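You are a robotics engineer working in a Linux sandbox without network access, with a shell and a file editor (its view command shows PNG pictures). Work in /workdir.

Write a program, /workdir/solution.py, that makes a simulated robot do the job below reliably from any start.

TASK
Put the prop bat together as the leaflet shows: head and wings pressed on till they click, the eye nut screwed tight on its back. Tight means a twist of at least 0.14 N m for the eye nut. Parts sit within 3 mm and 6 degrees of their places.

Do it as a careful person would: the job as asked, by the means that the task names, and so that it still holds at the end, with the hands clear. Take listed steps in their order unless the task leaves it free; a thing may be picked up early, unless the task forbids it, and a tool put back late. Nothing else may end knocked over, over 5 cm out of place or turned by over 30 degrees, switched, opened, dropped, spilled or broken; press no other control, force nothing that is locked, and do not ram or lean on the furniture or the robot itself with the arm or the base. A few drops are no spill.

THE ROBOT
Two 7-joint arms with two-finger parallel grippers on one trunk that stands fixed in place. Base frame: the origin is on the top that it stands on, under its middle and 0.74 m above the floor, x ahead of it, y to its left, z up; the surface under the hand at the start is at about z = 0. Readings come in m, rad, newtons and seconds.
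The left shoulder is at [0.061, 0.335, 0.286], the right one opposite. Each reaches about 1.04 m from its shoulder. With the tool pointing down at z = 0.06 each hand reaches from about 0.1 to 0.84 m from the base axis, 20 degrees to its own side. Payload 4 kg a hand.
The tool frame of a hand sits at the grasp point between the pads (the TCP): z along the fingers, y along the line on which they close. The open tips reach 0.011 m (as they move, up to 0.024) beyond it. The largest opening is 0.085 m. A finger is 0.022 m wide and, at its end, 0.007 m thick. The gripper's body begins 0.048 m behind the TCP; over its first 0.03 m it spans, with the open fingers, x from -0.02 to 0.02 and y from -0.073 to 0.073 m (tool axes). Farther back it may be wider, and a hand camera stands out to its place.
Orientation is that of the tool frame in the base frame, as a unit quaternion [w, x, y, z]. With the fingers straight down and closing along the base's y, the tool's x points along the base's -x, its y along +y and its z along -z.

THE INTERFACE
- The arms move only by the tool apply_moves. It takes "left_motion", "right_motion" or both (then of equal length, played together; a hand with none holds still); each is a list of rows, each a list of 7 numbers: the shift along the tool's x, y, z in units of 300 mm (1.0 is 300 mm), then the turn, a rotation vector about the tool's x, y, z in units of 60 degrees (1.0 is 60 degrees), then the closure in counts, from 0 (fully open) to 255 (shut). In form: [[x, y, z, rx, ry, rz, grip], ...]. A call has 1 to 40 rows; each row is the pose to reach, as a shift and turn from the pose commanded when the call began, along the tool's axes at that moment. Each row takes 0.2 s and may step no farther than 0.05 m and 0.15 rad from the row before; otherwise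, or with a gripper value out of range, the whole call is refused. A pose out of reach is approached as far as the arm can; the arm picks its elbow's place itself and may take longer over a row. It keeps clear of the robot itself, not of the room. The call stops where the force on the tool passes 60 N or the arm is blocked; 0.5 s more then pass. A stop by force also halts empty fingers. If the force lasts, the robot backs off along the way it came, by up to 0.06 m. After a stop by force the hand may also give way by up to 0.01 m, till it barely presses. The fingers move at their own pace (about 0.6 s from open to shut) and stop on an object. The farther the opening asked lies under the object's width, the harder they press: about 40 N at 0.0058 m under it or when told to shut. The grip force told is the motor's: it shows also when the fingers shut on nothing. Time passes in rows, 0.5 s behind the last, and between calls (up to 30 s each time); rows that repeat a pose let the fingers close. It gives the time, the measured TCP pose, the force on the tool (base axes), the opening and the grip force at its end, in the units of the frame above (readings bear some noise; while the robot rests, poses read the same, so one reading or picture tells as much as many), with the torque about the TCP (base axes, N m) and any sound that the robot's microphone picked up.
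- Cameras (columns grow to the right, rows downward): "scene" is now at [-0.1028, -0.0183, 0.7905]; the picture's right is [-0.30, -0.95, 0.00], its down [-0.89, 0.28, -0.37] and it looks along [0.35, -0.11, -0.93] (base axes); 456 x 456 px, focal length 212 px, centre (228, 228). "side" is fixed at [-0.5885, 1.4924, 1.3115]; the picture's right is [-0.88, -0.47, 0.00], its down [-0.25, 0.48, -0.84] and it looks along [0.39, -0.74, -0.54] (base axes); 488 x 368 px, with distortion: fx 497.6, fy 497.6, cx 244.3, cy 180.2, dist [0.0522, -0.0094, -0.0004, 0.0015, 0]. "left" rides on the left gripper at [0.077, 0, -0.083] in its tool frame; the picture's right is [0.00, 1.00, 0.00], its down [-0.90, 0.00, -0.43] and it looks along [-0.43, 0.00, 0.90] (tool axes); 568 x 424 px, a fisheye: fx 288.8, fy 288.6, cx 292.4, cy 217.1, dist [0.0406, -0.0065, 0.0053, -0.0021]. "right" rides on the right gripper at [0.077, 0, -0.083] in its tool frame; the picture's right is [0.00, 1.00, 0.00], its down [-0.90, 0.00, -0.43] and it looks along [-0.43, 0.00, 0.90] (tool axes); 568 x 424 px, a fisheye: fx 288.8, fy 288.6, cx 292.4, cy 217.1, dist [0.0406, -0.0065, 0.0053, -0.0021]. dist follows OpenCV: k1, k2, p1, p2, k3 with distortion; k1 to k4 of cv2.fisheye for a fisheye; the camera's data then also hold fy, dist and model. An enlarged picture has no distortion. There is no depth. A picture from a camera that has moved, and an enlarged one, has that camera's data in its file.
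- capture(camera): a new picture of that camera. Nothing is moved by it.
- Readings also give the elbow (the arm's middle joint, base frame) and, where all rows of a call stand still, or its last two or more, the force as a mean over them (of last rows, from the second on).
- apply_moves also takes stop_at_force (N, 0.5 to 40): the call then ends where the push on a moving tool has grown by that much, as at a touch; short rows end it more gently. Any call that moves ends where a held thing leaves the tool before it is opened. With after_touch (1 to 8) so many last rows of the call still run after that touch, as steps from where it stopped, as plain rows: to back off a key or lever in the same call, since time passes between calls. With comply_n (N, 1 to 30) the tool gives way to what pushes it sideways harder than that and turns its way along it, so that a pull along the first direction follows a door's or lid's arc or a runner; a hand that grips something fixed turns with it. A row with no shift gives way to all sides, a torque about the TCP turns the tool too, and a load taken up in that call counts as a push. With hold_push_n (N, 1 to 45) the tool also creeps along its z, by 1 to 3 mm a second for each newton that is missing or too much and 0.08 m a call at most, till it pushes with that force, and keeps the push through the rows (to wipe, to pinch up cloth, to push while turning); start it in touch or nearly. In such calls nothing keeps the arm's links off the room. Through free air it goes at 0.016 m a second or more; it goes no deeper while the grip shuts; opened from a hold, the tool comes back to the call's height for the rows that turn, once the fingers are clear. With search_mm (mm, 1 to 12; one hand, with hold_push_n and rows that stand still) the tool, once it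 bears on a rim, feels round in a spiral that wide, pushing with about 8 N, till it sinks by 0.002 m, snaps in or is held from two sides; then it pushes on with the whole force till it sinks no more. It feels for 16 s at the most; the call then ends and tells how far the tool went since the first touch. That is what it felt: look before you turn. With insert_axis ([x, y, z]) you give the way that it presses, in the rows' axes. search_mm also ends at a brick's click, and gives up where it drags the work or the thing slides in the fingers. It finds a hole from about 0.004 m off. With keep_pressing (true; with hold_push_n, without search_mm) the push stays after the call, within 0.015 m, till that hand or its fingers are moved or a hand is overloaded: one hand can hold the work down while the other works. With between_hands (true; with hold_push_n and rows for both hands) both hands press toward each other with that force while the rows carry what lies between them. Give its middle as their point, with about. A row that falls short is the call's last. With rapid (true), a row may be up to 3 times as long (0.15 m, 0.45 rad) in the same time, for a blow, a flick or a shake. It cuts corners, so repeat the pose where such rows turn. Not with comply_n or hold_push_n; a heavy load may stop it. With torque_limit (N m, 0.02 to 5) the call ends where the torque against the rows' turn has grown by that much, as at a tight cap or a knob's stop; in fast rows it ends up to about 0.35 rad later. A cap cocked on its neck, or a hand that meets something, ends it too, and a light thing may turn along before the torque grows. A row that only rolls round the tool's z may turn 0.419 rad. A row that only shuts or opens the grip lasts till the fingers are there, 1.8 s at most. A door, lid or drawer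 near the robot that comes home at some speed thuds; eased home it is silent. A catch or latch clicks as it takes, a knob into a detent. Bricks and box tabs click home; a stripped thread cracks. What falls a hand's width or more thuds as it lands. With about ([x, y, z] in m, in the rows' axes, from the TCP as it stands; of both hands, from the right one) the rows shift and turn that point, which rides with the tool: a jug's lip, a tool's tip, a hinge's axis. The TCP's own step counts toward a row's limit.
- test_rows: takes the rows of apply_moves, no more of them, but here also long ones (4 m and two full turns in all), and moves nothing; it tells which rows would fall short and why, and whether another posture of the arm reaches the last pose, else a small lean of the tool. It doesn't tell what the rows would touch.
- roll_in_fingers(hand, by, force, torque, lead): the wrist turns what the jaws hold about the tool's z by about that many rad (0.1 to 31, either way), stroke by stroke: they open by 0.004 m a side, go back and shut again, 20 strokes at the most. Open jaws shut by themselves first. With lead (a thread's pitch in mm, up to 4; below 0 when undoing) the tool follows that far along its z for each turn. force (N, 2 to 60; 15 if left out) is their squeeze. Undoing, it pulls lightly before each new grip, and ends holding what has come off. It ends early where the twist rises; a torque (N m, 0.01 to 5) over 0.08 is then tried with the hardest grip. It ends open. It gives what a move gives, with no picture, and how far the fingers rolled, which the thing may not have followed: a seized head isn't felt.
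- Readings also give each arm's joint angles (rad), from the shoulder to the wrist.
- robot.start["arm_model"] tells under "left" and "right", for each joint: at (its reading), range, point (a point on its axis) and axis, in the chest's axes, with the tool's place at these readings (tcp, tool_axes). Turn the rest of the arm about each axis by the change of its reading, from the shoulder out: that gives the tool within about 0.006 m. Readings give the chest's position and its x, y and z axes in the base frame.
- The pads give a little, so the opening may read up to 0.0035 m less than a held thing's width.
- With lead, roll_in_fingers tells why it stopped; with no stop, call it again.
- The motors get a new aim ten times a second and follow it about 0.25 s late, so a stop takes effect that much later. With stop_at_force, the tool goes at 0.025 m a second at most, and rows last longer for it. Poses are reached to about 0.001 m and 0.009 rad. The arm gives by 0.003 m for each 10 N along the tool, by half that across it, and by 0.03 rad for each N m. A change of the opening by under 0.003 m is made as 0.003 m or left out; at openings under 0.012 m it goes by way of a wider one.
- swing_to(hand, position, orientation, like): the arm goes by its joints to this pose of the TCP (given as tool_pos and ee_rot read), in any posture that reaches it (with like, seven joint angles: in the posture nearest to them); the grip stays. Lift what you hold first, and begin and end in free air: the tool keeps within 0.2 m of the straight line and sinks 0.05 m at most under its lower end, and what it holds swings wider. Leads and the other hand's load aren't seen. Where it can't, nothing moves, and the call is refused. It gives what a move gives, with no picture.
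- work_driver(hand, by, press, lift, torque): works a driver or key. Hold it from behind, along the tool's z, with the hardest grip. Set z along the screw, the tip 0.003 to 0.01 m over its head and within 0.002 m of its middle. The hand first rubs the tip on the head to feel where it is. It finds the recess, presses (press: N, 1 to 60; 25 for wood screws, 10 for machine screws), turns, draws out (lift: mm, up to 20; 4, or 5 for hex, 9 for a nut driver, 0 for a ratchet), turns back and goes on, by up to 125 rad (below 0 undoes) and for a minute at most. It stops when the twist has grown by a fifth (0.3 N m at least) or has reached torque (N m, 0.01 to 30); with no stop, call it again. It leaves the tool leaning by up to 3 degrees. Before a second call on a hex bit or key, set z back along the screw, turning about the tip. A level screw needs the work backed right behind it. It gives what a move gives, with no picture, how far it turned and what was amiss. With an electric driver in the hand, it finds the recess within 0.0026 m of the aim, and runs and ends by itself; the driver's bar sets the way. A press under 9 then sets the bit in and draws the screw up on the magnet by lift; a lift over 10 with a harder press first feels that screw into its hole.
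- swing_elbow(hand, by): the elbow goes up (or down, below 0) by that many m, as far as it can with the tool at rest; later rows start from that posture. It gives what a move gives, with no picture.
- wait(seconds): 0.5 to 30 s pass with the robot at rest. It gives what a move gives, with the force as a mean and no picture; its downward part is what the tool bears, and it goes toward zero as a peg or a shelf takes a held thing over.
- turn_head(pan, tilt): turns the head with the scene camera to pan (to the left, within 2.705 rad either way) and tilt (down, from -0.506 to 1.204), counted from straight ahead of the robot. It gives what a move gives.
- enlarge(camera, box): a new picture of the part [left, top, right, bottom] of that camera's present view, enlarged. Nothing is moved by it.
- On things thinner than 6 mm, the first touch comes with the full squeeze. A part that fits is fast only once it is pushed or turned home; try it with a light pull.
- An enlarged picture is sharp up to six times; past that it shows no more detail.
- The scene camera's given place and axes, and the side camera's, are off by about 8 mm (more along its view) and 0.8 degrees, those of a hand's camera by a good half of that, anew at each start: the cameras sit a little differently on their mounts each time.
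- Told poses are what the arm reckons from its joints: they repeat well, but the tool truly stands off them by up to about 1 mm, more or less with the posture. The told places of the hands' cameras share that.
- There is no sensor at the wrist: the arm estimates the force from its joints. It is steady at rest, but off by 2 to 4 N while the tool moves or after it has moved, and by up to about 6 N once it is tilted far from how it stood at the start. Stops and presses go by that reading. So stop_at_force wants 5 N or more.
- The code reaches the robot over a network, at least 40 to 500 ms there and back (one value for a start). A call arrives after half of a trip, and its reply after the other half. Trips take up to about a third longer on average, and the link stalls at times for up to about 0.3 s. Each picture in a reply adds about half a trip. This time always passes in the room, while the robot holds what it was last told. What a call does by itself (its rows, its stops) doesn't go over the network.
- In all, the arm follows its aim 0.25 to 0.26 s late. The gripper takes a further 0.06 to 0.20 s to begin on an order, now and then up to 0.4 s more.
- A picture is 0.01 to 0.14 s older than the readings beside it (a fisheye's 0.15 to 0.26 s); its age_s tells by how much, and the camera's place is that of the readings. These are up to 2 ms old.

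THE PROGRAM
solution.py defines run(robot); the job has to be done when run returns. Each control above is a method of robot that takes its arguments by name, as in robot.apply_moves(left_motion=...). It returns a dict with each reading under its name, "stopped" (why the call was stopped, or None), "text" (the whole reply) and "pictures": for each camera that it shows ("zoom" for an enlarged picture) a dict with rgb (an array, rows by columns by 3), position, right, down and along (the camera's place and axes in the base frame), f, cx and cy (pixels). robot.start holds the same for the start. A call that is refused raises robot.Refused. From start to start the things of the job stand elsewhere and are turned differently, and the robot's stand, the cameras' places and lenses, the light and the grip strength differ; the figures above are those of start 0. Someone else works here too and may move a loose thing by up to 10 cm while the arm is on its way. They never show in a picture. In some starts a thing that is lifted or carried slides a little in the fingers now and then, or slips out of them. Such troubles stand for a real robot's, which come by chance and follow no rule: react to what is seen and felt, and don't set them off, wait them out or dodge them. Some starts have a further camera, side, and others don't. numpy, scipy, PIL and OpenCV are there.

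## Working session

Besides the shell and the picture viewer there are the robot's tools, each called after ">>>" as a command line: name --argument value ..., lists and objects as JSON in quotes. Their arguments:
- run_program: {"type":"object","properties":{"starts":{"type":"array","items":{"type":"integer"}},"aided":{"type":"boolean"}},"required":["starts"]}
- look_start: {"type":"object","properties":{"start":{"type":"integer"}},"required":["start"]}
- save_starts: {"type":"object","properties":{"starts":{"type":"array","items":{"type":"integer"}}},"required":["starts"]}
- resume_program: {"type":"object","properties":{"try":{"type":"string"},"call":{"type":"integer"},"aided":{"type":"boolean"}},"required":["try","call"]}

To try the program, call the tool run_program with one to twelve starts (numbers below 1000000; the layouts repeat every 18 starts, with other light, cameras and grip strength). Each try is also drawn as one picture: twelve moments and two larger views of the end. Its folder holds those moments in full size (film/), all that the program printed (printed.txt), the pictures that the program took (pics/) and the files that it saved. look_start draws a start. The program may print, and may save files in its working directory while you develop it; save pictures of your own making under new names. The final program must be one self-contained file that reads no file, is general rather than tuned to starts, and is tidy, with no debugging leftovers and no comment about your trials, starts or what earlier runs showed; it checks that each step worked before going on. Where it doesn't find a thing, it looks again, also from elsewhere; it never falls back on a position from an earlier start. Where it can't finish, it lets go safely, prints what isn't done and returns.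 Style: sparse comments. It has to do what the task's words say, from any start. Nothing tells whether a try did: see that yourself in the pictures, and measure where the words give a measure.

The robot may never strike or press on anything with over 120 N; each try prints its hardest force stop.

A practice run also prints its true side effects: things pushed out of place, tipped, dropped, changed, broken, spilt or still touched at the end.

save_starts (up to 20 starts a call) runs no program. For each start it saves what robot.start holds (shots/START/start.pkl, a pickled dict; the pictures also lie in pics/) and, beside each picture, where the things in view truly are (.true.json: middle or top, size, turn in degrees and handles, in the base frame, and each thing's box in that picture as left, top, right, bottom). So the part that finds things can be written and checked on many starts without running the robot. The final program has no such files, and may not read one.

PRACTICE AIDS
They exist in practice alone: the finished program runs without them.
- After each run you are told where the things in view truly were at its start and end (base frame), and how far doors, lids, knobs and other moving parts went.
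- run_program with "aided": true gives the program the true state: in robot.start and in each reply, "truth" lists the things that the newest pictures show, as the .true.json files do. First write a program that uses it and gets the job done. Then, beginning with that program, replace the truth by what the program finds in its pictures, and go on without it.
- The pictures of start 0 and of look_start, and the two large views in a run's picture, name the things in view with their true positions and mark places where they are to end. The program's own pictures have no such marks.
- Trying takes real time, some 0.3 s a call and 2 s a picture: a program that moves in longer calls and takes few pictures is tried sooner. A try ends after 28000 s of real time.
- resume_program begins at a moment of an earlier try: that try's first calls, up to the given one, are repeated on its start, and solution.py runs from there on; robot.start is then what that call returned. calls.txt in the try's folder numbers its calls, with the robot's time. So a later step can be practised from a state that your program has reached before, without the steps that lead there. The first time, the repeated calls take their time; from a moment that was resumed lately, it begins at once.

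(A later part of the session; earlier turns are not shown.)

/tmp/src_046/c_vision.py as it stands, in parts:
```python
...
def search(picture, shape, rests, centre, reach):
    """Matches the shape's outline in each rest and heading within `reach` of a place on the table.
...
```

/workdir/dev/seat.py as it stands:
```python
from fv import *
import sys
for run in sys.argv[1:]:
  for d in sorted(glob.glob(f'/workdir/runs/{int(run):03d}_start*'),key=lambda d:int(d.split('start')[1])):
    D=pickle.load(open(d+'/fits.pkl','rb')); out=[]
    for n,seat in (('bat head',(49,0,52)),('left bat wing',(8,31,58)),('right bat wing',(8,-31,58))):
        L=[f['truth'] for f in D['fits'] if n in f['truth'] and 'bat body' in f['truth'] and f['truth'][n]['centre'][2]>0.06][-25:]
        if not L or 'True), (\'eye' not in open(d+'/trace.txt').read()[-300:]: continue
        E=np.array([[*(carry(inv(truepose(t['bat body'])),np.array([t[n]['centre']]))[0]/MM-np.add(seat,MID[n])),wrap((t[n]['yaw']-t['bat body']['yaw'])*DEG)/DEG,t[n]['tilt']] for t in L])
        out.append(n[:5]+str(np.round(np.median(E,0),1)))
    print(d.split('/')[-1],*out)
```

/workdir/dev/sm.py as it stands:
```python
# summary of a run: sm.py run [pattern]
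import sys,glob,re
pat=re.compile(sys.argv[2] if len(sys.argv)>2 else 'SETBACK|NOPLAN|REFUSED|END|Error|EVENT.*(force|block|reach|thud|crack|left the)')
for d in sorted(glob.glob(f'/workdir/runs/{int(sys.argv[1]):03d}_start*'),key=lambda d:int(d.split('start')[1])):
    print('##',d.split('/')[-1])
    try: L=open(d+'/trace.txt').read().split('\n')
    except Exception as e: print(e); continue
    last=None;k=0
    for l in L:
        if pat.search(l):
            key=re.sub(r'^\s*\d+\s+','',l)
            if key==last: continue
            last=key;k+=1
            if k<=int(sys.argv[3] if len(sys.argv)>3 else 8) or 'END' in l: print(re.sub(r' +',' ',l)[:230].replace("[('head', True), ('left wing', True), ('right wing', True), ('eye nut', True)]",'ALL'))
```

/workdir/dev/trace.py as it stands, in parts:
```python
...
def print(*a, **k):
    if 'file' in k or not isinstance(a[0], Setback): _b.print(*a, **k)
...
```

>>> run_program --starts '[202,203,204,205,206,207,216,217,218,219,220,221]' --aided true

```text
start 202: the program ran to its end; ended at 1046 s after 655 calls; force stops 0; side effects: none; picture: runs/048_start202/film.png
truly, at the start (base frame, m): bat body middle [0.428, -0.182, 0.042], turned -72.0 degrees; bat head middle [0.363, -0.019, 0.016], turned 10.0 degrees; left bat wing middle [0.229, -0.154, 0.008], turned 23.0 degrees; right bat wing middle [0.1, 0.052, 0.008], turned 178.0 degrees; eye nut middle [0.21, -0.336, 0.006], turned -116.0 degrees; bat leaflet middle [0.617, 0.008, 0.133], turned -91.0 degrees
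truly, at the end (base frame, m): bat body middle [0.433, -0.177, 0.042], turned 177.0 degrees; bat head middle [0.377, -0.176, 0.078], turned 178.0 degrees; left bat wing middle [0.424, -0.271, 0.066], turned 178.0 degrees; right bat wing middle [0.432, -0.083, 0.066], turned 177.0 degrees; eye nut middle [0.443, -0.178, 0.096], turned 6.0 degrees; tall picket middle [0.278, 0.697, 0.089], turned -90.0 degrees
The bat is assembled.

start 203: the program ran to its end; ended at 718 s after 496 calls; force stops 0; side effects: none; picture: runs/048_start203/film.png
truly, at the start (base frame, m): bat body middle [0.393, -0.239, 0.042], turned -21.0 degrees; bat head middle [0.245, 0.061, 0.016], turned 92.0 degrees; left bat wing middle [0.133, -0.138, 0.008], turned 108.0 degrees; right bat wing middle [0.123, 0.114, 0.008], turned 2.0 degrees; eye nut middle [0.404, -0.044, 0.006], turned -89.0 degrees; bat leaflet middle [0.597, -0.042, 0.133], turned -91.0 degrees; small headstone middle [0.33, 0.315, 0.044], turned -90.0 degrees
truly, at the end (base frame, m): bat body middle [0.368, -0.244, 0.042], turned -3.0 degrees; bat head middle [0.424, -0.247, 0.077], turned -3.0 degrees; left bat wing middle [0.378, -0.15, 0.066], turned -3.0 degrees; right bat wing middle [0.367, -0.339, 0.066], turned -4.0 degrees; eye nut middle [0.358, -0.243, 0.096], turned -174.0 degrees; tall picket middle [0.278, 0.753, 0.089], turned -90.0 degrees; tall picket middle [0.278, 0.697, 0.089], turned -90.0 degrees; short picket middle [0.222, 0.753, 0.074], turned -90.0 degrees; short picket middle [0.222, 0.697, 0.074], turned -90.0 degrees
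The bat is assembled.

start 204: the program ran to its end; ended at 816 s after 558 calls; force stops 0; side effects: none; picture: runs/048_start204/film.png
truly, at the start (base frame, m): bat body middle [0.203, -0.557, 0.042], turned -119.0 degrees; bat head middle [0.341, -0.53, 0.016], turned 75.0 degrees; left bat wing middle [0.106, -0.717, 0.008], turned 112.0 degrees; right bat wing middle [0.198, -0.333, 0.008], turned -158.0 degrees; eye nut middle [0.373, -0.668, 0.006], turned -26.0 degrees; bat leaflet middle [0.596, -0.521, 0.133], turned -89.0 degrees; fence leaflet middle [0.614, 0.02, 0.133], turned -90.0 degrees; small headstone middle [0.33, -0.185, 0.044], turned -90.0 degrees; fence cross rail middle [0.33, 0.02, 0.006], turned -90.0 degrees; finial middle [0.267, -0.155, 0.024], turned 90.0 degrees; tall picket middle [0.278, 0.197, 0.089], turned -90.0 degrees; finial middle [0.267, -0.213, 0.024], turned 90.0 degrees; finial middle [0.211, -0.155, 0.024], turned 90.0 degrees
truly, at the end (base frame, m): bat body middle [0.2, -0.555, 0.042], turned -142.0 degrees; bat head middle [0.155, -0.59, 0.077], turned -142.0 degrees; left bat wing middle [0.254, -0.633, 0.066], turned -142.0 degrees; right bat wing middle [0.139, -0.483, 0.066], turned -143.0 degrees; eye nut middle [0.208, -0.549, 0.096], turned 1.0 degrees
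The bat is assembled.

start 205: the program ran to its end; ended at 792 s after 502 calls; force stops 0; side effects: none; picture: runs/048_start205/film.png
truly, at the start (base frame, m): bat body middle [0.351, -0.086, 0.042], turned -83.0 degrees; bat head middle [0.372, 0.059, 0.016], turned 174.0 degrees; left bat wing middle [0.186, -0.155, 0.008], turned -180.0 degrees; right bat wing middle [0.348, 0.193, 0.008], turned 92.0 degrees; eye nut middle [0.301, 0.077, 0.006], turned 175.0 degrees; small headstone middle [0.33, 0.315, 0.044], turned -90.0 degrees; bat leaflet middle [0.578, 0.067, 0.133], turned -87.0 degrees; finial middle [0.267, 0.287, 0.024], turned 90.0 degrees; finial middle [0.267, 0.345, 0.024], turned 90.0 degrees; finial middle [0.211, 0.287, 0.024], turned 90.0 degrees; finial middle [0.211, 0.345, 0.024], turned 90.0 degrees
truly, at the end (base frame, m): bat body middle [0.348, -0.116, 0.042], turned -144.0 degrees; bat head middle [0.303, -0.15, 0.077], turned -144.0 degrees; left bat wing middle [0.4, -0.195, 0.066], turned -143.0 degrees; right bat wing middle [0.288, -0.043, 0.066], turned -144.0 degrees; eye nut middle [0.356, -0.11, 0.096], turned 30.0 degrees; tall picket middle [0.278, 0.753, 0.089], turned -90.0 degrees; tall picket middle [0.278, 0.697, 0.089], turned -90.0 degrees; short picket middle [0.222, 0.753, 0.074], turned -90.0 degrees; short picket middle [0.222, 0.697, 0.074], turned -90.0 degrees
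The bat is assembled.

start 206: the program ran to its end; ended at 726 s after 504 calls; force stops 0; side effects: none; picture: runs/048_start206/film.png
truly, at the start (base frame, m): bat body middle [0.103, -0.185, 0.042], turned 136.0 degrees; bat head middle [0.295, -0.099, 0.016], turned 20.0 degrees; left bat wing middle [0.293, -0.266, 0.008], turned -116.0 degrees; right bat wing middle [0.287, 0.018, 0.008], turned -131.0 degrees; eye nut middle [0.219, -0.114, 0.006], turned 77.0 degrees; bat leaflet middle [0.593, -0.122, 0.133], turned -95.0 degrees
truly, at the end (base frame, m): bat body middle [0.148, -0.023, 0.042], turned -23.0 degrees; bat head middle [0.2, -0.045, 0.077], turned -23.0 degrees; left bat wing middle [0.189, 0.062, 0.066], turned -22.0 degrees; right bat wing middle [0.116, -0.112, 0.066], turned -23.0 degrees; eye nut middle [0.139, -0.019, 0.096], turned -119.0 degrees; tall picket middle [0.278, 0.653, 0.089], turned -90.0 degrees; short picket middle [0.222, 0.653, 0.074], turned -90.0 degrees; tall picket middle [0.278, 0.597, 0.089], turned -90.0 degrees; short picket middle [0.222, 0.597, 0.074], turned -90.0 degrees
The bat is assembled.

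start 207: the program ran to its end; ended at 825 s after 524 calls; force stops 0; side effects: none; picture: runs/048_start207/film.png
truly, at the start (base frame, m): bat body middle [0.277, 0.16, 0.042], turned 34.0 degrees; bat head middle [0.358, -0.043, 0.016], turned -77.0 degrees; left bat wing middle [0.163, -0.174, 0.008], turned -178.0 degrees; right bat wing middle [0.415, -0.159, 0.008], turned 1.0 degrees; eye nut middle [0.289, -0.273, 0.006], turned -6.0 degrees; bat leaflet middle [0.626, -0.155, 0.133], turned -91.0 degrees; small headstone middle [0.33, 0.315, 0.044], turned -90.0 degrees; finial middle [0.267, 0.287, 0.024], turned 90.0 degrees; finial middle [0.211, 0.287, 0.024], turned 90.0 degrees; finial middle [0.267, 0.345, 0.024], turned 90.0 degrees; finial middle [0.211, 0.345, 0.024], turned 90.0 degrees
truly, at the end (base frame, m): bat body middle [0.266, 0.161, 0.042], turned -83.0 degrees; bat head middle [0.272, 0.105, 0.077], turned -83.0 degrees; left bat wing middle [0.36, 0.167, 0.066], turned -83.0 degrees; right bat wing middle [0.173, 0.146, 0.066], turned -84.0 degrees; eye nut middle [0.265, 0.171, 0.096], turned 120.0 degrees; tall picket middle [0.278, 0.697, 0.089], turned -90.0 degrees; short picket middle [0.222, 0.697, 0.074], turned -90.0 degrees
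The bat is assembled.

start 216: the program ran to its end; ended at 1544 s after 880 calls; force stops 0; side effects: none; picture: runs/048_start216/film.png
truly, at the start (base frame, m): bat body middle [0.372, 0.096, 0.042], turned -109.0 degrees; bat head middle [0.088, 0.071, 0.016], turned 66.0 degrees; left bat wing middle [0.212, -0.065, 0.008], turned 85.0 degrees; right bat wing middle [0.322, -0.298, 0.008], turned 179.0 degrees; eye nut middle [0.244, -0.215, 0.006], turned 155.0 degrees; bat leaflet middle [0.603, -0.097, 0.133], turned -98.0 degrees; small headstone middle [0.33, 0.215, 0.044], turned -90.0 degrees; finial middle [0.267, 0.187, 0.024], turned 90.0 degrees; finial middle [0.267, 0.245, 0.024], turned 90.0 degrees; finial middle [0.211, 0.187, 0.024], turned 90.0 degrees; finial middle [0.211, 0.245, 0.024], turned 90.0 degrees; fence leaflet middle [0.614, 0.42, 0.133], turned -90.0 degrees
truly, at the end (base frame, m): bat body middle [0.286, 0.082, 0.042], turned -104.0 degrees; bat head middle [0.272, 0.027, 0.077], turned -104.0 degrees; left bat wing middle [0.376, 0.054, 0.066], turned -104.0 degrees; right bat wing middle [0.193, 0.101, 0.066], turned -105.0 degrees; eye nut middle [0.288, 0.092, 0.096], turned -125.0 degrees; tall picket middle [0.278, 0.653, 0.089], turned -90.0 degrees; short picket middle [0.222, 0.653, 0.074], turned -90.0 degrees; tall picket middle [0.278, 0.597, 0.089], turned -90.0 degrees; short picket middle [0.222, 0.597, 0.074], turned -90.0 degrees
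The bat is assembled.

start 217: the program ran to its end; ended at 1252 s after 751 calls; force stops 0; side effects: none; picture: runs/048_start217/film.png
truly, at the start (base frame, m): bat body middle [0.272, 0.119, 0.042], turned 90.0 degrees; bat head middle [0.348, -0.105, 0.016], turned 25.0 degrees; left bat wing middle [0.191, -0.168, 0.008], turned 129.0 degrees; right bat wing middle [0.361, -0.257, 0.008], turned 91.0 degrees; eye nut middle [0.425, -0.127, 0.006], turned -87.0 degrees; bat leaflet middle [0.605, 0.06, 0.133], turned -89.0 degrees; small headstone middle [0.33, 0.315, 0.044], turned -90.0 degrees; finial middle [0.267, 0.287, 0.024], turned 90.0 degrees; finial middle [0.211, 0.287, 0.024], turned 90.0 degrees; finial middle [0.267, 0.345, 0.024], turned 90.0 degrees; finial middle [0.211, 0.345, 0.024], turned 90.0 degrees
truly, at the end (base frame, m): bat body middle [0.276, 0.117, 0.042], turned 66.0 degrees; bat head middle [0.298, 0.168, 0.077], turned 67.0 degrees; left bat wing middle [0.191, 0.159, 0.066], turned 67.0 degrees; right bat wing middle [0.364, 0.083, 0.066], turned 66.0 degrees; eye nut middle [0.272, 0.107, 0.096], turned -150.0 degrees; tall picket middle [0.278, 0.697, 0.089], turned -90.0 degrees
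The bat is assembled.

start 218: the program ran to its end; ended at 863 s after 564 calls; force stops 0; side effects: none; picture: runs/048_start218/film.png
truly, at the start (base frame, m): bat body middle [0.15, -0.225, 0.042], turned -1.0 degrees; bat head middle [0.323, -0.244, 0.016], turned -115.0 degrees; left bat wing middle [0.176, -0.455, 0.008], turned -134.0 degrees; right bat wing middle [0.29, -0.072, 0.008], turned 164.0 degrees; eye nut middle [0.31, -0.425, 0.006], turned 90.0 degrees; bat leaflet middle [0.554, -0.225, 0.133], turned -84.0 degrees; small headstone middle [0.33, 0.115, 0.044], turned -90.0 degrees; finial middle [0.267, 0.087, 0.024], turned 90.0 degrees; finial middle [0.267, 0.145, 0.024], turned 90.0 degrees; finial middle [0.211, 0.087, 0.024], turned 90.0 degrees
truly, at the end (base frame, m): bat body middle [0.104, -0.102, 0.042], turned -64.0 degrees; bat head middle [0.129, -0.153, 0.077], turned -64.0 degrees; left bat wing middle [0.191, -0.065, 0.066], turned -64.0 degrees; right bat wing middle [0.021, -0.147, 0.066], turned -65.0 degrees; eye nut middle [0.099, -0.093, 0.096], turned 125.0 degrees; tall picket middle [0.278, 0.553, 0.089], turned -90.0 degrees; short picket middle [0.222, 0.553, 0.074], turned -90.0 degrees; tall picket middle [0.278, 0.497, 0.089], turned -90.0 degrees; short picket middle [0.222, 0.497, 0.074], turned -90.0 degrees
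The bat is assembled.

start 219: the program ran to its end; ended at 1969 s after 1087 calls; force stops 0; side effects: none; picture: runs/048_start219/film.png
truly, at the start (base frame, m): bat body middle [0.233, -0.095, 0.042], turned -126.0 degrees; bat head middle [0.171, 0.217, 0.016], turned -60.0 degrees; left bat wing middle [0.268, -0.287, 0.008], turned 166.0 degrees; right bat wing middle [0.366, 0.088, 0.008], turned 136.0 degrees; eye nut middle [0.415, -0.087, 0.006], turned 87.0 degrees; bat leaflet middle [0.596, -0.071, 0.133], turned -86.0 degrees; small headstone middle [0.33, 0.315, 0.044], turned -90.0 degrees; finial middle [0.267, 0.287, 0.024], turned 90.0 degrees; finial middle [0.211, 0.287, 0.024], turned 90.0 degrees; finial middle [0.267, 0.345, 0.024], turned 90.0 degrees
truly, at the end (base frame, m): bat body middle [0.23, -0.078, 0.042], turned -159.0 degrees; bat head middle [0.178, -0.098, 0.078], turned -159.0 degrees; left bat wing middle [0.26, -0.168, 0.066], turned -158.0 degrees; right bat wing middle [0.192, 0.008, 0.066], turned -159.0 degrees; eye nut middle [0.24, -0.075, 0.096], turned 151.0 degrees; tall picket middle [0.278, 0.697, 0.089], turned -90.0 degrees; short picket middle [0.222, 0.753, 0.074], turned -90.0 degrees; short picket middle [0.222, 0.697, 0.074], turned -90.0 degrees
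The bat is assembled.

start 220: the program ran to its end; ended at 935 s after 597 calls; force stops 0; side effects: none; picture: runs/048_start220/film.png
truly, at the start (base frame, m): bat body middle [0.428, -0.182, 0.042], turned -72.0 degrees; bat head middle [0.363, -0.019, 0.016], turned 10.0 degrees; left bat wing middle [0.229, -0.154, 0.008], turned 23.0 degrees; right bat wing middle [0.1, 0.052, 0.008], turned 178.0 degrees; eye nut middle [0.21, -0.336, 0.006], turned -116.0 degrees; bat leaflet middle [0.617, 0.007, 0.133], turned -91.0 degrees
truly, at the end (base frame, m): bat body middle [0.412, -0.156, 0.042], turned -164.0 degrees; bat head middle [0.357, -0.171, 0.077], turned -164.0 degrees; left bat wing middle [0.432, -0.248, 0.066], turned -164.0 degrees; right bat wing middle [0.382, -0.066, 0.066], turned -165.0 degrees; eye nut middle [0.421, -0.153, 0.096], turned 10.0 degrees; tall picket middle [0.278, 0.753, 0.089], turned -90.0 degrees; tall picket middle [0.278, 0.697, 0.089], turned -90.0 degrees; short picket middle [0.222, 0.753, 0.074], turned -90.0 degrees; short picket middle [0.222, 0.697, 0.074], turned -90.0 degrees
The bat is assembled.

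start 221: the program ran to its end; ended at 805 s after 512 calls; force stops 0; side effects: none; picture: runs/048_start221/film.png
truly, at the start (base frame, m): bat body middle [0.393, -0.239, 0.042], turned -21.0 degrees; bat head middle [0.245, 0.061, 0.016], turned 92.0 degrees; left bat wing middle [0.133, -0.138, 0.008], turned 108.0 degrees; right bat wing middle [0.123, 0.114, 0.008], turned 2.0 degrees; eye nut middle [0.404, -0.044, 0.006], turned -89.0 degrees; bat leaflet middle [0.597, -0.042, 0.133], turned -91.0 degrees; small headstone middle [0.33, 0.315, 0.044], turned -90.0 degrees
truly, at the end (base frame, m): bat body middle [0.366, -0.205, 0.042], turned -3.0 degrees; bat head middle [0.422, -0.209, 0.077], turned -3.0 degrees; left bat wing middle [0.376, -0.111, 0.066], turned -3.0 degrees; right bat wing middle [0.365, -0.3, 0.066], turned -4.0 degrees; eye nut middle [0.355, -0.205, 0.096], turned -70.0 degrees; tall picket middle [0.278, 0.753, 0.089], turned -90.0 degrees; tall picket middle [0.278, 0.697, 0.089], turned -90.0 degrees; short picket middle [0.222, 0.697, 0.074], turned -90.0 degrees
The bat is assembled.
```

```bash
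cd /workdir/dev; python sm.py 48 'SETBACK in (?!follow)|NOPLAN|REFUSED|END|Error|EVENT.*(force|block|reach|thud|crack|left the)|free|lose' 14 | sed 's/EVENT apply_moves stopped in row//; s/; the commanded pose is now the measured one//'; python seat.py 48
```

```text
## 048_start202
 126  5 (left hand): the held thing left the tool ['heard: thud'] [0.0, 51.5]
 138 NOPLAN next_move ['right wing', True] 0s
 138 free ('right wing', 0)
 312 NOPLAN next_move ['right wing', False] 0s
 312 free ('right wing', 0)
 312 NOPLAN next_move ['right wing', False] 0s
 312 free ('right wing', 1)
 312 lose right wing
 355 NOPLAN next_move ['right wing', False] 0s
 355 free ('right wing', 2)
 383 NOPLAN next_move ['right wing', False] 0s
 383 free ('right wing', 3)
 383 lose right wing
 655 END ALL True cpu 67 pics 82
## 048_start203
 496 END ALL True cpu 36 pics 59
## 048_start204
 116  5 (right hand): the held thing left the tool [] [85.2, 0.0]
 263  1 (right hand): the held thing left the tool [] [85.2, 0.0]
 558 END ALL True cpu 103 pics 85
## 048_start205
 502 END ALL True cpu 40 pics 61
## 048_start206
 82 REFUSED swing_to it found no way there; nothing moved
 504 END ALL True cpu 38 pics 61
## 048_start207
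 524 END ALL True cpu 73 pics 66
## 048_start216
 59 lose body
 59 SETBACK in take the body is not where it was
 260  4 (left hand): the held thing left the tool [] [0.0, 64.0]
 288  3 (right hand): the held thing left the tool [] [85.3, 0.0]
 360  3 (left hand): the held thing left the tool [] [0.0, 32.1]
 392  4 (left hand): the held thing left the tool [] [0.0, 85.3]
 427  19 (left hand): the held thing left the tool [] [0.0, 85.3]
 513  3 (right hand): the held thing left the tool [] [32.1, 0.0]
 549  10 (left hand): the held thing left the tool [] [0.0, 84.8]
 628  3 (left hand): the held thing left the tool [] [0.0, 84.8]
 880 END ALL True cpu 122 pics 103
## 048_start217
 110  7 (left hand): the held thing left the tool [] [0.0, 52.5]
 353  5 (right hand): the held thing left the tool [] [32.1, 0.0]
 365 NOPLAN next_move ['eye nut', False] 0s
 365 free ('eye nut', 0)
 365 NOPLAN next_move ['eye nut', False] 0s
 365 free ('eye nut', 1)
 365 lose eye nut
 411 NOPLAN next_move ['eye nut', False] 0s
 411 free ('eye nut', 2)
 438 NOPLAN next_move ['eye nut', False] 0s
 438 free ('eye nut', 3)
 468  9 (left hand): the held thing left the tool [] [0.0, 84.9]
 543  7 (left hand): the held thing left the tool [] [0.0, 84.9]
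 751 END ALL True cpu 145 pics 95
## 048_start218
 232 lose head
 232 SETBACK in take the head is not where it was
 564 END ALL True cpu 74 pics 71
## 048_start219
 178  7 (left hand): the held thing left the tool [] [0.0, 52.0]
 255  7 (right hand): the held thing left the tool [] [42.4, 0.0]
 296  6 (left hand): the held thing left the tool [] [14.4, 42.4]
 303 REFUSED swing_to it found no way there; nothing moved
 412  16 (left hand): the held thing left the tool [] [0.0, 42.0]
 447  9 (left hand): the held thing left the tool [] [0.0, 42.0]
 631  6 (left hand): the held thing left the tool ['heard: thud'] [0.0, 52.0]
 662  12 (left hand): the held thing left the tool [] [0.0, 52.0]
1087 END ALL True cpu 185 pics 110
## 048_start220
 597 END ALL True cpu 42 pics 63
## 048_start221
 60 lose body
 60 SETBACK in take the body is not where it was
 512 END ALL True cpu 63 pics 64
048_start202 bat h[0.1 1.9 1.3 1.  2. ] left [-1.2 -0.2  0.3  1.   0. ] right[0.6 0.7 0.3 0.  0. ]
048_start203 bat h[ 0.2 -0.1  0.3  0.   0. ] left [-0.2 -0.1  0.3  0.   0. ] right[-1.3 -0.4  0.3 -1.   0. ]
048_start204 bat h[ 1.1 -0.1  0.3  0.   0. ] left [0.2 0.2 0.3 0.  0. ] right[-1.6  0.2  0.3 -1.   0. ]
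048_start205 bat h[0.5 1.1 0.3 0.  0. ] left [-0.9 -0.   0.3  1.   0. ] right[0.3 0.2 0.3 0.  0. ]
048_start206 bat h[0.6 0.1 0.3 0.  0. ] left [-0.8 -0.2  0.3  1.   0. ] right[0.  0.1 0.3 0.  0. ]
048_start207 bat h[ 0.4 -0.9  0.3  0.   0. ] left [ 0.2 -0.5  0.3  0.   0. ] right[-1.7  0.4  0.3 -1.   0. ]
048_start216 bat h[ 0.9 -0.3  0.3  0.   0. ] left [ 0.1 -0.4  0.3  0.   0. ] right[-1.2 -0.3  0.3 -1.   0. ]
048_start217 bat h[-0.4  0.6  0.3  1.   0. ] left [-1.5  0.2  0.3  1.   0. ] right[-0.6  0.3  0.3  0.   0. ]
048_start218 bat h[0.9 0.1 0.3 0.  0. ] left [-0.4 -0.1  0.3  0.   0. ] right[-1.2  0.2  0.3 -1.   0. ]
048_start219 bat h[-0.2  0.   1.3  0.   1. ] left [-1.1  0.3  0.3  1.   0. ] right[-0.6  0.6  0.3  0.   0. ]
048_start220 bat h[ 1.1 -0.7  0.3  0.   0. ] left [ 0.8 -0.6  0.3  0.   0. ] right[-1.3 -0.3  0.3 -1.   0. ]
048_start221 bat h[ 0.2 -1.1  0.3  0.   0. ] left [-0.2 -0.1  0.3  0.   0. ] right[-1.3 -0.4  0.3 -1.   0. ]
```

```bash
cd /workdir; cat dev/tr.sh; grep -E "step|SETBACK|on_peg|slip_on|snap|held_fast" runs/048_start219/trace.txt | awk '$1>600' | sed -E 's/ +/ /g' | cut -c1-170 | head -40; echo; grep -E "step|SETBACK|free|lose|drag|examine|NOPLAN" runs/048_start202/trace.txt | awk '$1>100 && $1<470' | sed -E 's/ +/ /g; s/ q [0-9./ ]+/ /' | cut -c1-170
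```

```text
#!/bin/bash
# tr.sh run start from to [exclude]
awk -v a=$3 -v b=$4 '$1>=a && $1<=b' /workdir/runs/$(printf %03d $1)_start$2/trace.txt | grep -vE "${5:-twist|nudge|touch_down|calib}" | sed -E 's/  */ /g; s/ q( [0-9.]+\/[0-9.]+){4,}/ q.../; s/; the commanded.*//' | cut -c1-${W:-190}
 612 slip_on -> off [ 0. -0.5 5. ]
 631 SETBACK in follow stopped in row 6 (left hand): the held thing left the tool
 643 step head left g16 > [350. -60. 8.4] y-16 t71
 662 SETBACK in follow stopped in row 12 (left hand): the held thing left the tool
 674 step head left g168 > [ 390. -100. 16.7] y5 t90
 702 step head right g76 > [ 430. -140. 0.] y-120 t0
 737 step head left g0 seat 0
 785 slip_on -> off [1.4 1. 6.3]
 786 on_peg head askew 3.0 felt [0.3 0.2 7.4]
 793 EVENT apply_moves None ['heard: snap'] [36.7, 52.4]
 797 step left wing left g0 seat 0
 827 slip_on -> off [ 0.6 -0.3 4.7]
 828 on_peg left wing askew 1.7 felt [0.4 0. 4.2]
 837 EVENT apply_moves None ['heard: snap'] [16.1, 52.4]
 841 step right wing right g0 seat 0
 876 slip_on -> off [0.1 0.1 4.7]
 877 on_peg right wing askew 0.1 felt [ 0.2 -0.1 4.4]
 886 EVENT apply_moves None ['heard: snap'] [31.9, 16.1]
 890 step eye nut left g10 seat 0
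 930 held_fast -> True

 105 step right wing left g12 > [270. 60. 0.] y150 t0
 114 examine -> right wing 0.95 [ 94.2 -10.4 0.5] y179 t0 pic 24 err [-0. 1. -0.2] yaw 0.7 tilt 0.4/0
 126 SETBACK in follow stopped in row 5 (left hand): the held thing left the tool
 137 examine -> body 0.97 [ 427.4 -179.3 0.7] y-160 t0 pic 26 err [-3. 1.2 0.7] yaw 0.2 tilt 0.2/0
 138 examine -> right wing 0.83 [ 74.3 -19.6 0.2] y166 t0 pic 27 err [-2.7 1.9 -0.4] yaw 0.6 tilt 0.3/0
 138 NOPLAN next_move ['right wing', True] 0s
 138 free ('right wing', 0)
 138 step eye nut left g6 > [ 230. -300. 9.9] y155 t102
 144 examine -> eye nut 0.82 [ 226.8 -343.8 10. ] y-116 t102 pic 28 err [0.4 0.3 0.1] yaw -0.3 tilt 102.0/102
 172 step eye nut right g1 > [ 590. -340. 0.] y180 t0
 181 examine -> eye nut 0.74 [ 228.7 -301.3 8.9] y154 t102 pic 30 err [-0.4 -0.8 -1. ] yaw -0.7 tilt 102.0/102
 214 step head left g0 seat 0
 223 examine -> head 1.00 [349.5 20.7 0.5] y29 t0 pic 32 err [-0.8 0.4 0.1] yaw -0.6 tilt 0.4/0
 265 step left wing right g2 seat 0
 274 examine -> left wing 0.95 [ 257.8 -210.3 0.3] y23 t0 pic 36 err [0.4 0.6 0.3] yaw -0.4 tilt 0.3/0
 312 NOPLAN next_move ['right wing', False] 0s
 312 free ('right wing', 0)
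 312 NOPLAN next_move ['right wing', False] 0s
 312 free ('right wing', 1)
 312 lose right wing
 320 examine -> body 0.91 [ 428.6 -180.5 0.2] y-160 t0 pic 41 err [-1.8 0.2 0.2] yaw 0.3 tilt 0.2/0
 321 examine -> right wing 0.81 [ 75.2 -20. 0.1] y166 t0 pic 42 err [-1.8 1.5 -0.6] yaw 0.6 tilt 0.3/0
 327 examine -> right wing 0.89 [ 76.8 -22.3 0.4] y166 t0 pic 44 err [-0.9 -0.6 -0.2] yaw 1.2 tilt 0.3/0
 355 NOPLAN next_move ['right wing', False] 0s
 355 free ('right wing', 2)
 355 drag right wing left [110.9 38.8 25.4] y-0 t140 [34.6 20. 0. ]
 362 examine -> right wing 0.98 [ 76.9 -20.3 0.2] y166 t0 pic 51 err [-0.4 1.3 -0.5] yaw 0.8 tilt 0.4/0
 383 NOPLAN next_move ['right wing', False] 0s
 383 free ('right wing', 3)
 383 lose right wing
 390 examine -> body 0.90 [ 428.3 -179.9 0.2] y-160 t0 pic 53 err [-2. 0.7 0.2] yaw 0.4 tilt 0.3/0
 391 examine -> right wing 0.89 [109.4 -0.2 0.5] y166 t1 pic 54 err [-2. 1.4 -0.6] yaw -0.1 tilt 0.7/0
 391 step right wing right g12 > [230. 60. 0.] y150 t0
 398 examine -> right wing 0.96 [111.5 -1.3 0.3] y167 t1 pic 55 err [-0.6 0.6 -0.8] yaw 0.6 tilt 0.7/0
 419 step right wing right g0 seat 0
 427 examine -> right wing 0.98 [230.4 61.1 0.2] y150 t0 pic 57 err [-0.4 1.1 0. ] yaw 1.2 tilt 0.1/0
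 462 step eye nut right g10 seat 3
```

>>> run_program --starts '[300,301,302,303,304,305,306,307,308,309,310,311]' --aided true

```text
start 300: the program ran to its end; ended at 845 s after 537 calls; force stops 0; side effects: none; picture: runs/049_start300/film.png
truly, at the start (base frame, m): bat body middle [0.383, -0.009, 0.042], turned -91.0 degrees; bat head middle [0.276, 0.037, 0.016], turned 110.0 degrees; left bat wing middle [0.123, -0.186, 0.008], turned 40.0 degrees; right bat wing middle [0.22, 0.174, 0.008], turned -61.0 degrees; eye nut middle [0.419, -0.221, 0.006], turned -157.0 degrees; bat leaflet middle [0.563, 0.006, 0.133], turned -89.0 degrees; small headstone middle [0.33, 0.315, 0.044], turned -90.0 degrees; finial middle [0.267, 0.287, 0.024], turned 90.0 degrees; finial middle [0.267, 0.345, 0.024], turned 90.0 degrees; finial middle [0.211, 0.287, 0.024], turned 90.0 degrees; finial middle [0.211, 0.345, 0.024], turned 90.0 degrees
truly, at the end (base frame, m): bat body middle [0.373, -0.078, 0.042], turned 178.0 degrees; bat head middle [0.317, -0.077, 0.077], turned 179.0 degrees; left bat wing middle [0.365, -0.173, 0.066], turned 179.0 degrees; right bat wing middle [0.371, 0.016, 0.066], turned 178.0 degrees; eye nut middle [0.383, -0.079, 0.096], turned 22.0 degrees; tall picket middle [0.278, 0.753, 0.089], turned -90.0 degrees; tall picket middle [0.278, 0.697, 0.089], turned -90.0 degrees; short picket middle [0.222, 0.697, 0.074], turned -90.0 degrees
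The bat is assembled.

start 301: the program ran to its end; ended at 951 s after 682 calls; force stops 0; side effects: none; picture: runs/049_start301/film.png
truly, at the start (base frame, m): bat body middle [0.378, -0.144, 0.042], turned -117.0 degrees; bat head middle [0.341, 0.234, 0.016], turned 19.0 degrees; left bat wing middle [0.195, -0.065, 0.008], turned -4.0 degrees; right bat wing middle [0.343, 0.096, 0.008], turned -167.0 degrees; eye nut middle [0.163, -0.273, 0.006], turned -132.0 degrees; bat leaflet middle [0.607, 0.05, 0.133], turned -91.0 degrees; small headstone middle [0.33, 0.315, 0.044], turned -90.0 degrees; finial middle [0.267, 0.287, 0.024], turned 90.0 degrees; finial middle [0.211, 0.287, 0.024], turned 90.0 degrees; finial middle [0.267, 0.345, 0.024], turned 90.0 degrees; finial middle [0.211, 0.345, 0.024], turned 90.0 degrees
truly, at the end (base frame, m): bat body middle [0.375, -0.142, 0.042], turned -140.0 degrees; bat head middle [0.332, -0.178, 0.077], turned -139.0 degrees; left bat wing middle [0.433, -0.217, 0.066], turned -139.0 degrees; right bat wing middle [0.311, -0.072, 0.066], turned -141.0 degrees; eye nut middle [0.383, -0.135, 0.096], turned 19.0 degrees; tall picket middle [0.278, 0.753, 0.089], turned -90.0 degrees; tall picket middle [0.278, 0.697, 0.089], turned -90.0 degrees; short picket middle [0.222, 0.697, 0.074], turned -90.0 degrees
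The bat is assembled.

start 302: the program ran to its end; ended at 796 s after 513 calls; force stops 0; side effects: none; picture: runs/049_start302/film.png
truly, at the start (base frame, m): bat body middle [0.171, 0.148, 0.042], turned 174.0 degrees; bat head middle [0.375, 0.144, 0.016], turned -94.0 degrees; left bat wing middle [0.086, -0.189, 0.008], turned -174.0 degrees; right bat wing middle [0.412, 0.008, 0.008], turned 50.0 degrees; eye nut middle [0.132, -0.013, 0.006], turned -120.0 degrees; fence leaflet middle [0.614, 0.47, 0.133], turned -90.0 degrees; small headstone middle [0.33, 0.265, 0.044], turned -90.0 degrees; bat leaflet middle [0.624, -0.067, 0.133], turned -92.0 degrees; fence cross rail middle [0.33, 0.47, 0.006], turned -90.0 degrees; finial middle [0.267, 0.295, 0.024], turned 90.0 degrees; finial middle [0.267, 0.237, 0.024], turned 90.0 degrees; tall picket middle [0.278, 0.647, 0.089], turned -90.0 degrees; finial middle [0.211, 0.295, 0.024], turned 90.0 degrees; finial middle [0.211, 0.237, 0.024], turned 90.0 degrees; tall picket middle [0.278, 0.703, 0.089], turned -90.0 degrees; short picket middle [0.222, 0.647, 0.074], turned -90.0 degrees
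truly, at the end (base frame, m): bat body middle [0.19, 0.144, 0.042], turned -118.0 degrees; bat head middle [0.163, 0.095, 0.077], turned -118.0 degrees; left bat wing middle [0.271, 0.096, 0.066], turned -118.0 degrees; right bat wing middle [0.104, 0.185, 0.066], turned -119.0 degrees; eye nut middle [0.194, 0.153, 0.096], turned 55.0 degrees; tall picket middle [0.278, 0.703, 0.089], turned -90.0 degrees; tall picket middle [0.278, 0.647, 0.089], turned -90.0 degrees; short picket middle [0.222, 0.703, 0.074], turned -90.0 degrees; short picket middle [0.222, 0.647, 0.074], turned -90.0 degrees
The bat is assembled.

start 303: the program ran to its end; ended at 898 s after 514 calls; force stops 0; side effects: none; picture: runs/049_start303/film.png
truly, at the start (base frame, m): bat body middle [0.245, -0.166, 0.042], turned 175.0 degrees; bat head middle [0.257, 0.097, 0.016], turned 101.0 degrees; left bat wing middle [0.293, -0.002, 0.008], turned -85.0 degrees; right bat wing middle [0.126, 0.152, 0.008], turned -131.0 degrees; eye nut middle [0.326, -0.283, 0.006], turned 35.0 degrees; bat leaflet middle [0.571, -0.157, 0.133], turned -105.0 degrees; small headstone middle [0.33, 0.315, 0.044], turned -90.0 degrees; finial middle [0.267, 0.287, 0.024], turned 90.0 degrees; finial middle [0.211, 0.287, 0.024], turned 90.0 degrees; finial middle [0.267, 0.345, 0.024], turned 90.0 degrees
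truly, at the end (base frame, m): bat body middle [0.247, -0.162, 0.042], turned 151.0 degrees; bat head middle [0.197, -0.136, 0.077], turned 152.0 degrees; left bat wing middle [0.197, -0.243, 0.066], turned 152.0 degrees; right bat wing middle [0.288, -0.077, 0.066], turned 151.0 degrees; eye nut middle [0.256, -0.167, 0.096], turned -64.0 degrees; tall picket middle [0.278, 0.697, 0.089], turned -90.0 degrees; short picket middle [0.222, 0.753, 0.074], turned -90.0 degrees; short picket middle [0.222, 0.697, 0.074], turned -90.0 degrees
The bat is assembled.

start 304: the program ran to its end; ended at 1092 s after 611 calls; force stops 0; side effects: none; picture: runs/049_start304/film.png
truly, at the start (base frame, m): bat body middle [0.165, -0.004, 0.042], turned -101.0 degrees; bat head middle [0.25, 0.148, 0.016], turned 48.0 degrees; left bat wing middle [0.401, -0.14, 0.008], turned -2.0 degrees; right bat wing middle [0.125, 0.193, 0.008], turned -9.0 degrees; eye nut middle [0.2, -0.256, 0.006], turned -86.0 degrees; small headstone middle [0.33, 0.315, 0.044], turned -90.0 degrees; bat leaflet middle [0.618, -0.071, 0.133], turned -89.0 degrees; finial middle [0.267, 0.287, 0.024], turned 90.0 degrees; finial middle [0.267, 0.345, 0.024], turned 90.0 degrees; finial middle [0.211, 0.287, 0.024], turned 90.0 degrees; finial middle [0.211, 0.345, 0.024], turned 90.0 degrees
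truly, at the end (base frame, m): bat body middle [0.189, 0.004, 0.042], turned -163.0 degrees; bat head middle [0.135, -0.012, 0.077], turned -163.0 degrees; left bat wing middle [0.212, -0.087, 0.066], turned -162.0 degrees; right bat wing middle [0.157, 0.093, 0.066], turned -164.0 degrees; eye nut middle [0.198, 0.007, 0.096], turned 101.0 degrees; tall picket middle [0.278, 0.697, 0.089], turned -90.0 degrees
The bat is assembled.

start 305: the program ran to its end; ended at 1263 s after 639 calls; force stops 0; side effects: none; picture: runs/049_start305/film.png
truly, at the start (base frame, m): bat body middle [0.237, -0.123, 0.042], turned -178.0 degrees; bat head middle [0.346, 0.085, 0.016], turned -48.0 degrees; left bat wing middle [0.241, -0.312, 0.008], turned -105.0 degrees; right bat wing middle [0.224, 0.053, 0.008], turned 166.0 degrees; eye nut middle [0.357, -0.111, 0.006], turned -133.0 degrees; bat leaflet middle [0.566, -0.03, 0.133], turned -93.0 degrees; small headstone middle [0.28, 0.215, 0.044], turned -90.0 degrees
truly, at the end (base frame, m): bat body middle [0.237, -0.12, 0.042], turned 159.0 degrees; bat head middle [0.185, -0.1, 0.077], turned 159.0 degrees; left bat wing middle [0.199, -0.207, 0.066], turned 160.0 degrees; right bat wing middle [0.267, -0.03, 0.066], turned 158.0 degrees; eye nut middle [0.247, -0.124, 0.096], turned 33.0 degrees; tall picket middle [0.228, 0.653, 0.089], turned -90.0 degrees; tall picket middle [0.228, 0.597, 0.089], turned -90.0 degrees; short picket middle [0.172, 0.653, 0.074], turned -90.0 degrees; short picket middle [0.172, 0.597, 0.074], turned -90.0 degrees
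The bat is assembled.

start 306: the program ran to its end; ended at 1057 s after 664 calls; force stops 0; side effects: none; picture: runs/049_start306/film.png
truly, at the start (base frame, m): bat body middle [0.372, 0.096, 0.042], turned -109.0 degrees; bat head middle [0.088, 0.071, 0.016], turned 66.0 degrees; left bat wing middle [0.212, -0.065, 0.008], turned 85.0 degrees; right bat wing middle [0.322, -0.298, 0.008], turned 179.0 degrees; eye nut middle [0.244, -0.215, 0.006], turned 155.0 degrees; bat leaflet middle [0.603, -0.097, 0.133], turned -98.0 degrees; small headstone middle [0.33, 0.215, 0.044], turned -90.0 degrees; finial middle [0.267, 0.187, 0.024], turned 90.0 degrees; fence leaflet middle [0.614, 0.42, 0.133], turned -90.0 degrees; finial middle [0.267, 0.245, 0.024], turned 90.0 degrees; finial middle [0.211, 0.187, 0.024], turned 90.0 degrees
truly, at the end (base frame, m): bat body middle [0.335, 0.01, 0.042], turned -133.0 degrees; bat head middle [0.297, -0.031, 0.078], turned -131.0 degrees; left bat wing middle [0.401, -0.058, 0.066], turned -133.0 degrees; right bat wing middle [0.263, 0.072, 0.066], turned -134.0 degrees; eye nut middle [0.342, 0.018, 0.096], turned -169.0 degrees; tall picket middle [0.278, 0.653, 0.089], turned -90.0 degrees; short picket middle [0.222, 0.653, 0.074], turned -90.0 degrees; tall picket middle [0.278, 0.597, 0.089], turned -90.0 degrees; short picket middle [0.222, 0.597, 0.074], turned -90.0 degrees
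The bat is assembled.

start 307: the program ran to its end; ended at 830 s after 468 calls; force stops 0; side effects: none; picture: runs/049_start307/film.png
truly, at the start (base frame, m): bat body middle [0.272, 0.119, 0.042], turned 90.0 degrees; bat head middle [0.348, -0.105, 0.016], turned 25.0 degrees; left bat wing middle [0.191, -0.168, 0.008], turned 129.0 degrees; right bat wing middle [0.361, -0.257, 0.008], turned 91.0 degrees; eye nut middle [0.425, -0.127, 0.006], turned -87.0 degrees; bat leaflet middle [0.605, 0.06, 0.133], turned -89.0 degrees; small headstone middle [0.33, 0.315, 0.044], turned -90.0 degrees; finial middle [0.267, 0.287, 0.024], turned 90.0 degrees; finial middle [0.211, 0.287, 0.024], turned 90.0 degrees; finial middle [0.267, 0.345, 0.024], turned 90.0 degrees; finial middle [0.211, 0.345, 0.024], turned 90.0 degrees
truly, at the end (base frame, m): bat body middle [0.279, 0.117, 0.042], turned 67.0 degrees; bat head middle [0.301, 0.169, 0.077], turned 66.0 degrees; left bat wing middle [0.194, 0.159, 0.066], turned 67.0 degrees; right bat wing middle [0.367, 0.084, 0.066], turned 66.0 degrees; eye nut middle [0.274, 0.108, 0.096], turned -120.0 degrees; tall picket middle [0.278, 0.697, 0.089], turned -90.0 degrees
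The bat is assembled.

start 308: the program ran to its end; ended at 1796 s after 1186 calls; force stops 0; side effects: none; picture: runs/049_start308/film.png
truly, at the start (base frame, m): bat body middle [0.15, -0.225, 0.042], turned -1.0 degrees; bat head middle [0.323, -0.244, 0.016], turned -115.0 degrees; left bat wing middle [0.176, -0.455, 0.008], turned -134.0 degrees; right bat wing middle [0.29, -0.072, 0.008], turned 164.0 degrees; eye nut middle [0.31, -0.425, 0.006], turned 90.0 degrees; bat leaflet middle [0.554, -0.225, 0.133], turned -84.0 degrees; small headstone middle [0.33, 0.115, 0.044], turned -90.0 degrees; finial middle [0.267, 0.087, 0.024], turned 90.0 degrees; finial middle [0.267, 0.145, 0.024], turned 90.0 degrees; finial middle [0.211, 0.087, 0.024], turned 90.0 degrees
truly, at the end (base frame, m): bat body middle [0.108, -0.102, 0.042], turned -64.0 degrees; bat head middle [0.132, -0.153, 0.077], turned -64.0 degrees; left bat wing middle [0.194, -0.065, 0.066], turned -63.0 degrees; right bat wing middle [0.025, -0.148, 0.066], turned -64.0 degrees; eye nut middle [0.103, -0.093, 0.096], turned -99.0 degrees; tall picket middle [0.278, 0.497, 0.089], turned -90.0 degrees; short picket middle [0.222, 0.497, 0.074], turned -90.0 degrees
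The bat is assembled.

start 309: the program ran to its end; ended at 904 s after 573 calls; force stops 0; side effects: none; picture: runs/049_start309/film.png
truly, at the start (base frame, m): bat body middle [0.233, -0.095, 0.042], turned -126.0 degrees; bat head middle [0.171, 0.217, 0.016], turned -60.0 degrees; left bat wing middle [0.268, -0.287, 0.008], turned 166.0 degrees; right bat wing middle [0.366, 0.088, 0.008], turned 136.0 degrees; eye nut middle [0.415, -0.087, 0.006], turned 87.0 degrees; bat leaflet middle [0.596, -0.071, 0.133], turned -86.0 degrees; small headstone middle [0.33, 0.315, 0.044], turned -90.0 degrees; finial middle [0.267, 0.287, 0.024], turned 90.0 degrees; finial middle [0.267, 0.345, 0.024], turned 90.0 degrees; finial middle [0.211, 0.287, 0.024], turned 90.0 degrees; finial middle [0.211, 0.345, 0.024], turned 90.0 degrees
truly, at the end (base frame, m): bat body middle [0.229, -0.078, 0.042], turned -164.0 degrees; bat head middle [0.175, -0.093, 0.077], turned -164.0 degrees; left bat wing middle [0.251, -0.17, 0.066], turned -163.0 degrees; right bat wing middle [0.199, 0.012, 0.066], turned -165.0 degrees; eye nut middle [0.239, -0.075, 0.096], turned -20.0 degrees; tall picket middle [0.278, 0.753, 0.089], turned -90.0 degrees; tall picket middle [0.278, 0.697, 0.089], turned -90.0 degrees; short picket middle [0.222, 0.753, 0.074], turned -90.0 degrees; short picket middle [0.222, 0.697, 0.074], turned -90.0 degrees
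The bat is assembled.

start 310: the program ran to its end; ended at 1123 s after 670 calls; force stops 0; side effects: none; picture: runs/049_start310/film.png
truly, at the start (base frame, m): bat body middle [0.428, -0.182, 0.042], turned -72.0 degrees; bat head middle [0.363, -0.019, 0.016], turned 10.0 degrees; left bat wing middle [0.229, -0.154, 0.008], turned 23.0 degrees; right bat wing middle [0.1, 0.052, 0.008], turned 178.0 degrees; eye nut middle [0.21, -0.336, 0.006], turned -116.0 degrees; bat leaflet middle [0.617, 0.008, 0.133], turned -91.0 degrees
truly, at the end (base frame, m): bat body middle [0.374, -0.158, 0.042], turned 161.0 degrees; bat head middle [0.321, -0.139, 0.077], turned 161.0 degrees; left bat wing middle [0.339, -0.245, 0.066], turned 162.0 degrees; right bat wing middle [0.401, -0.067, 0.066], turned 161.0 degrees; eye nut middle [0.384, -0.161, 0.096], turned -175.0 degrees; tall picket middle [0.278, 0.753, 0.089], turned -90.0 degrees; tall picket middle [0.278, 0.697, 0.089], turned -90.0 degrees; short picket middle [0.222, 0.753, 0.074], turned -90.0 degrees; short picket middle [0.222, 0.697, 0.074], turned -90.0 degrees
The bat is assembled.

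start 311: the program ran to its end; ended at 1843 s after 1003 calls; force stops 0; side effects: none; picture: runs/049_start311/film.png
truly, at the start (base frame, m): bat body middle [0.393, -0.239, 0.042], turned -21.0 degrees; bat head middle [0.245, 0.061, 0.016], turned 92.0 degrees; left bat wing middle [0.133, -0.138, 0.008], turned 108.0 degrees; right bat wing middle [0.123, 0.114, 0.008], turned 2.0 degrees; eye nut middle [0.404, -0.044, 0.006], turned -89.0 degrees; bat leaflet middle [0.597, -0.042, 0.133], turned -91.0 degrees; small headstone middle [0.33, 0.315, 0.044], turned -90.0 degrees; finial middle [0.267, 0.287, 0.024], turned 90.0 degrees
truly, at the end (base frame, m): bat body middle [0.375, -0.244, 0.042], turned 17.0 degrees; bat head middle [0.428, -0.227, 0.077], turned 19.0 degrees; left bat wing middle [0.352, -0.152, 0.066], turned 18.0 degrees; right bat wing middle [0.407, -0.333, 0.066], turned 16.0 degrees; eye nut middle [0.365, -0.247, 0.096], turned -170.0 degrees; tall picket middle [0.278, 0.697, 0.089], turned -90.0 degrees
The bat is assembled.
```

```bash
cd /workdir/dev; cat > brief.py <<'EOF'
# one line a start: counts of notable events
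import sys,glob,re,collections
for run in sys.argv[1:]:
  for d in sorted(glob.glob(f'/workdir/runs/{int(run):03d}_start*'),key=lambda d:int(d.split('start')[1])):
    T=open(d+'/trace.txt').read(); c=collections.Counter()
    c['slip']=T.count('EVENT apply_moves stopped') and len(re.findall('EVENT.*left the tool',T)); c['thud']=T.count('thud'); c['crack']=T.count('crack')
    for m in re.findall(r'SETBACK in \w+ (.*)',T):
        if 'left the tool' not in m: c[m[:60]]+=1
    c['noplan']=T.count('NOPLAN'); c['drag']=len(re.findall(r' drag ',T)); c['Error']=T.count('Error')
    e=re.search(r'(\d+) END (.*)',T)
    print(d.split('start')[1],e and e[1],'OK' if e and 'False' not in e[2] else 'FAIL',{k:v for k,v in c.items() if v})
EOF
python brief.py 49; python seat.py 49 | cut -c10-42
```

```text
300 None FAIL {'the body is not where it was': 1}
301 None FAIL {'slip': 2, 'thud': 1, 'the eye nut was not gripped well': 2, 'the left arm found no way': 5}
302 None FAIL {}
303 None FAIL {'the head is not where it was': 1}
304 None FAIL {'the thread of the eye nut did not catch': 1}
305 None FAIL {'slip': 1, 'the head is not where it was': 1}
306 None FAIL {'slip': 2, 'the body is not where it was': 1, 'the thread of the eye nut did not catch': 1}
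307 None FAIL {'the head is not where it was': 1}
308 None FAIL {'slip': 9, 'the eye nut has turned in the fingers': 1, 'the thread of the eye nut did not catch': 1}
309 None FAIL {'slip': 1, 'thud': 1}
310 None FAIL {'slip': 3, 'thud': 1, 'noplan': 4}
311 None FAIL {'slip': 5, 'noplan': 1}
300 bat h[0.1 1.  0.3 1.  1. ] le
301 bat h[ 0.2 -0.1  0.3  1.   0.
302 bat h[ 0.  -0.8  0.3  0.   0.
303 bat h[0.4 1.5 0.3 1.  0. ] le
304 bat h[ 0.4 -0.5  0.3  0.   0.
305 bat h[-0.2 -0.   0.3  0.   0.
306 bat h[0.  0.2 1.3 2.  1. ] le
307 bat h[ 0.6  0.1  0.3 -1.   0.
308 bat h[ 0.5 -0.8  0.3  0.   0.
309 bat h[ 0.1 -0.5  0.3  0.   0.
310 bat h[ 0.4 -0.7  0.3  0.   0.
311 bat h[-0.2  0.8  0.3  2.   1.
```

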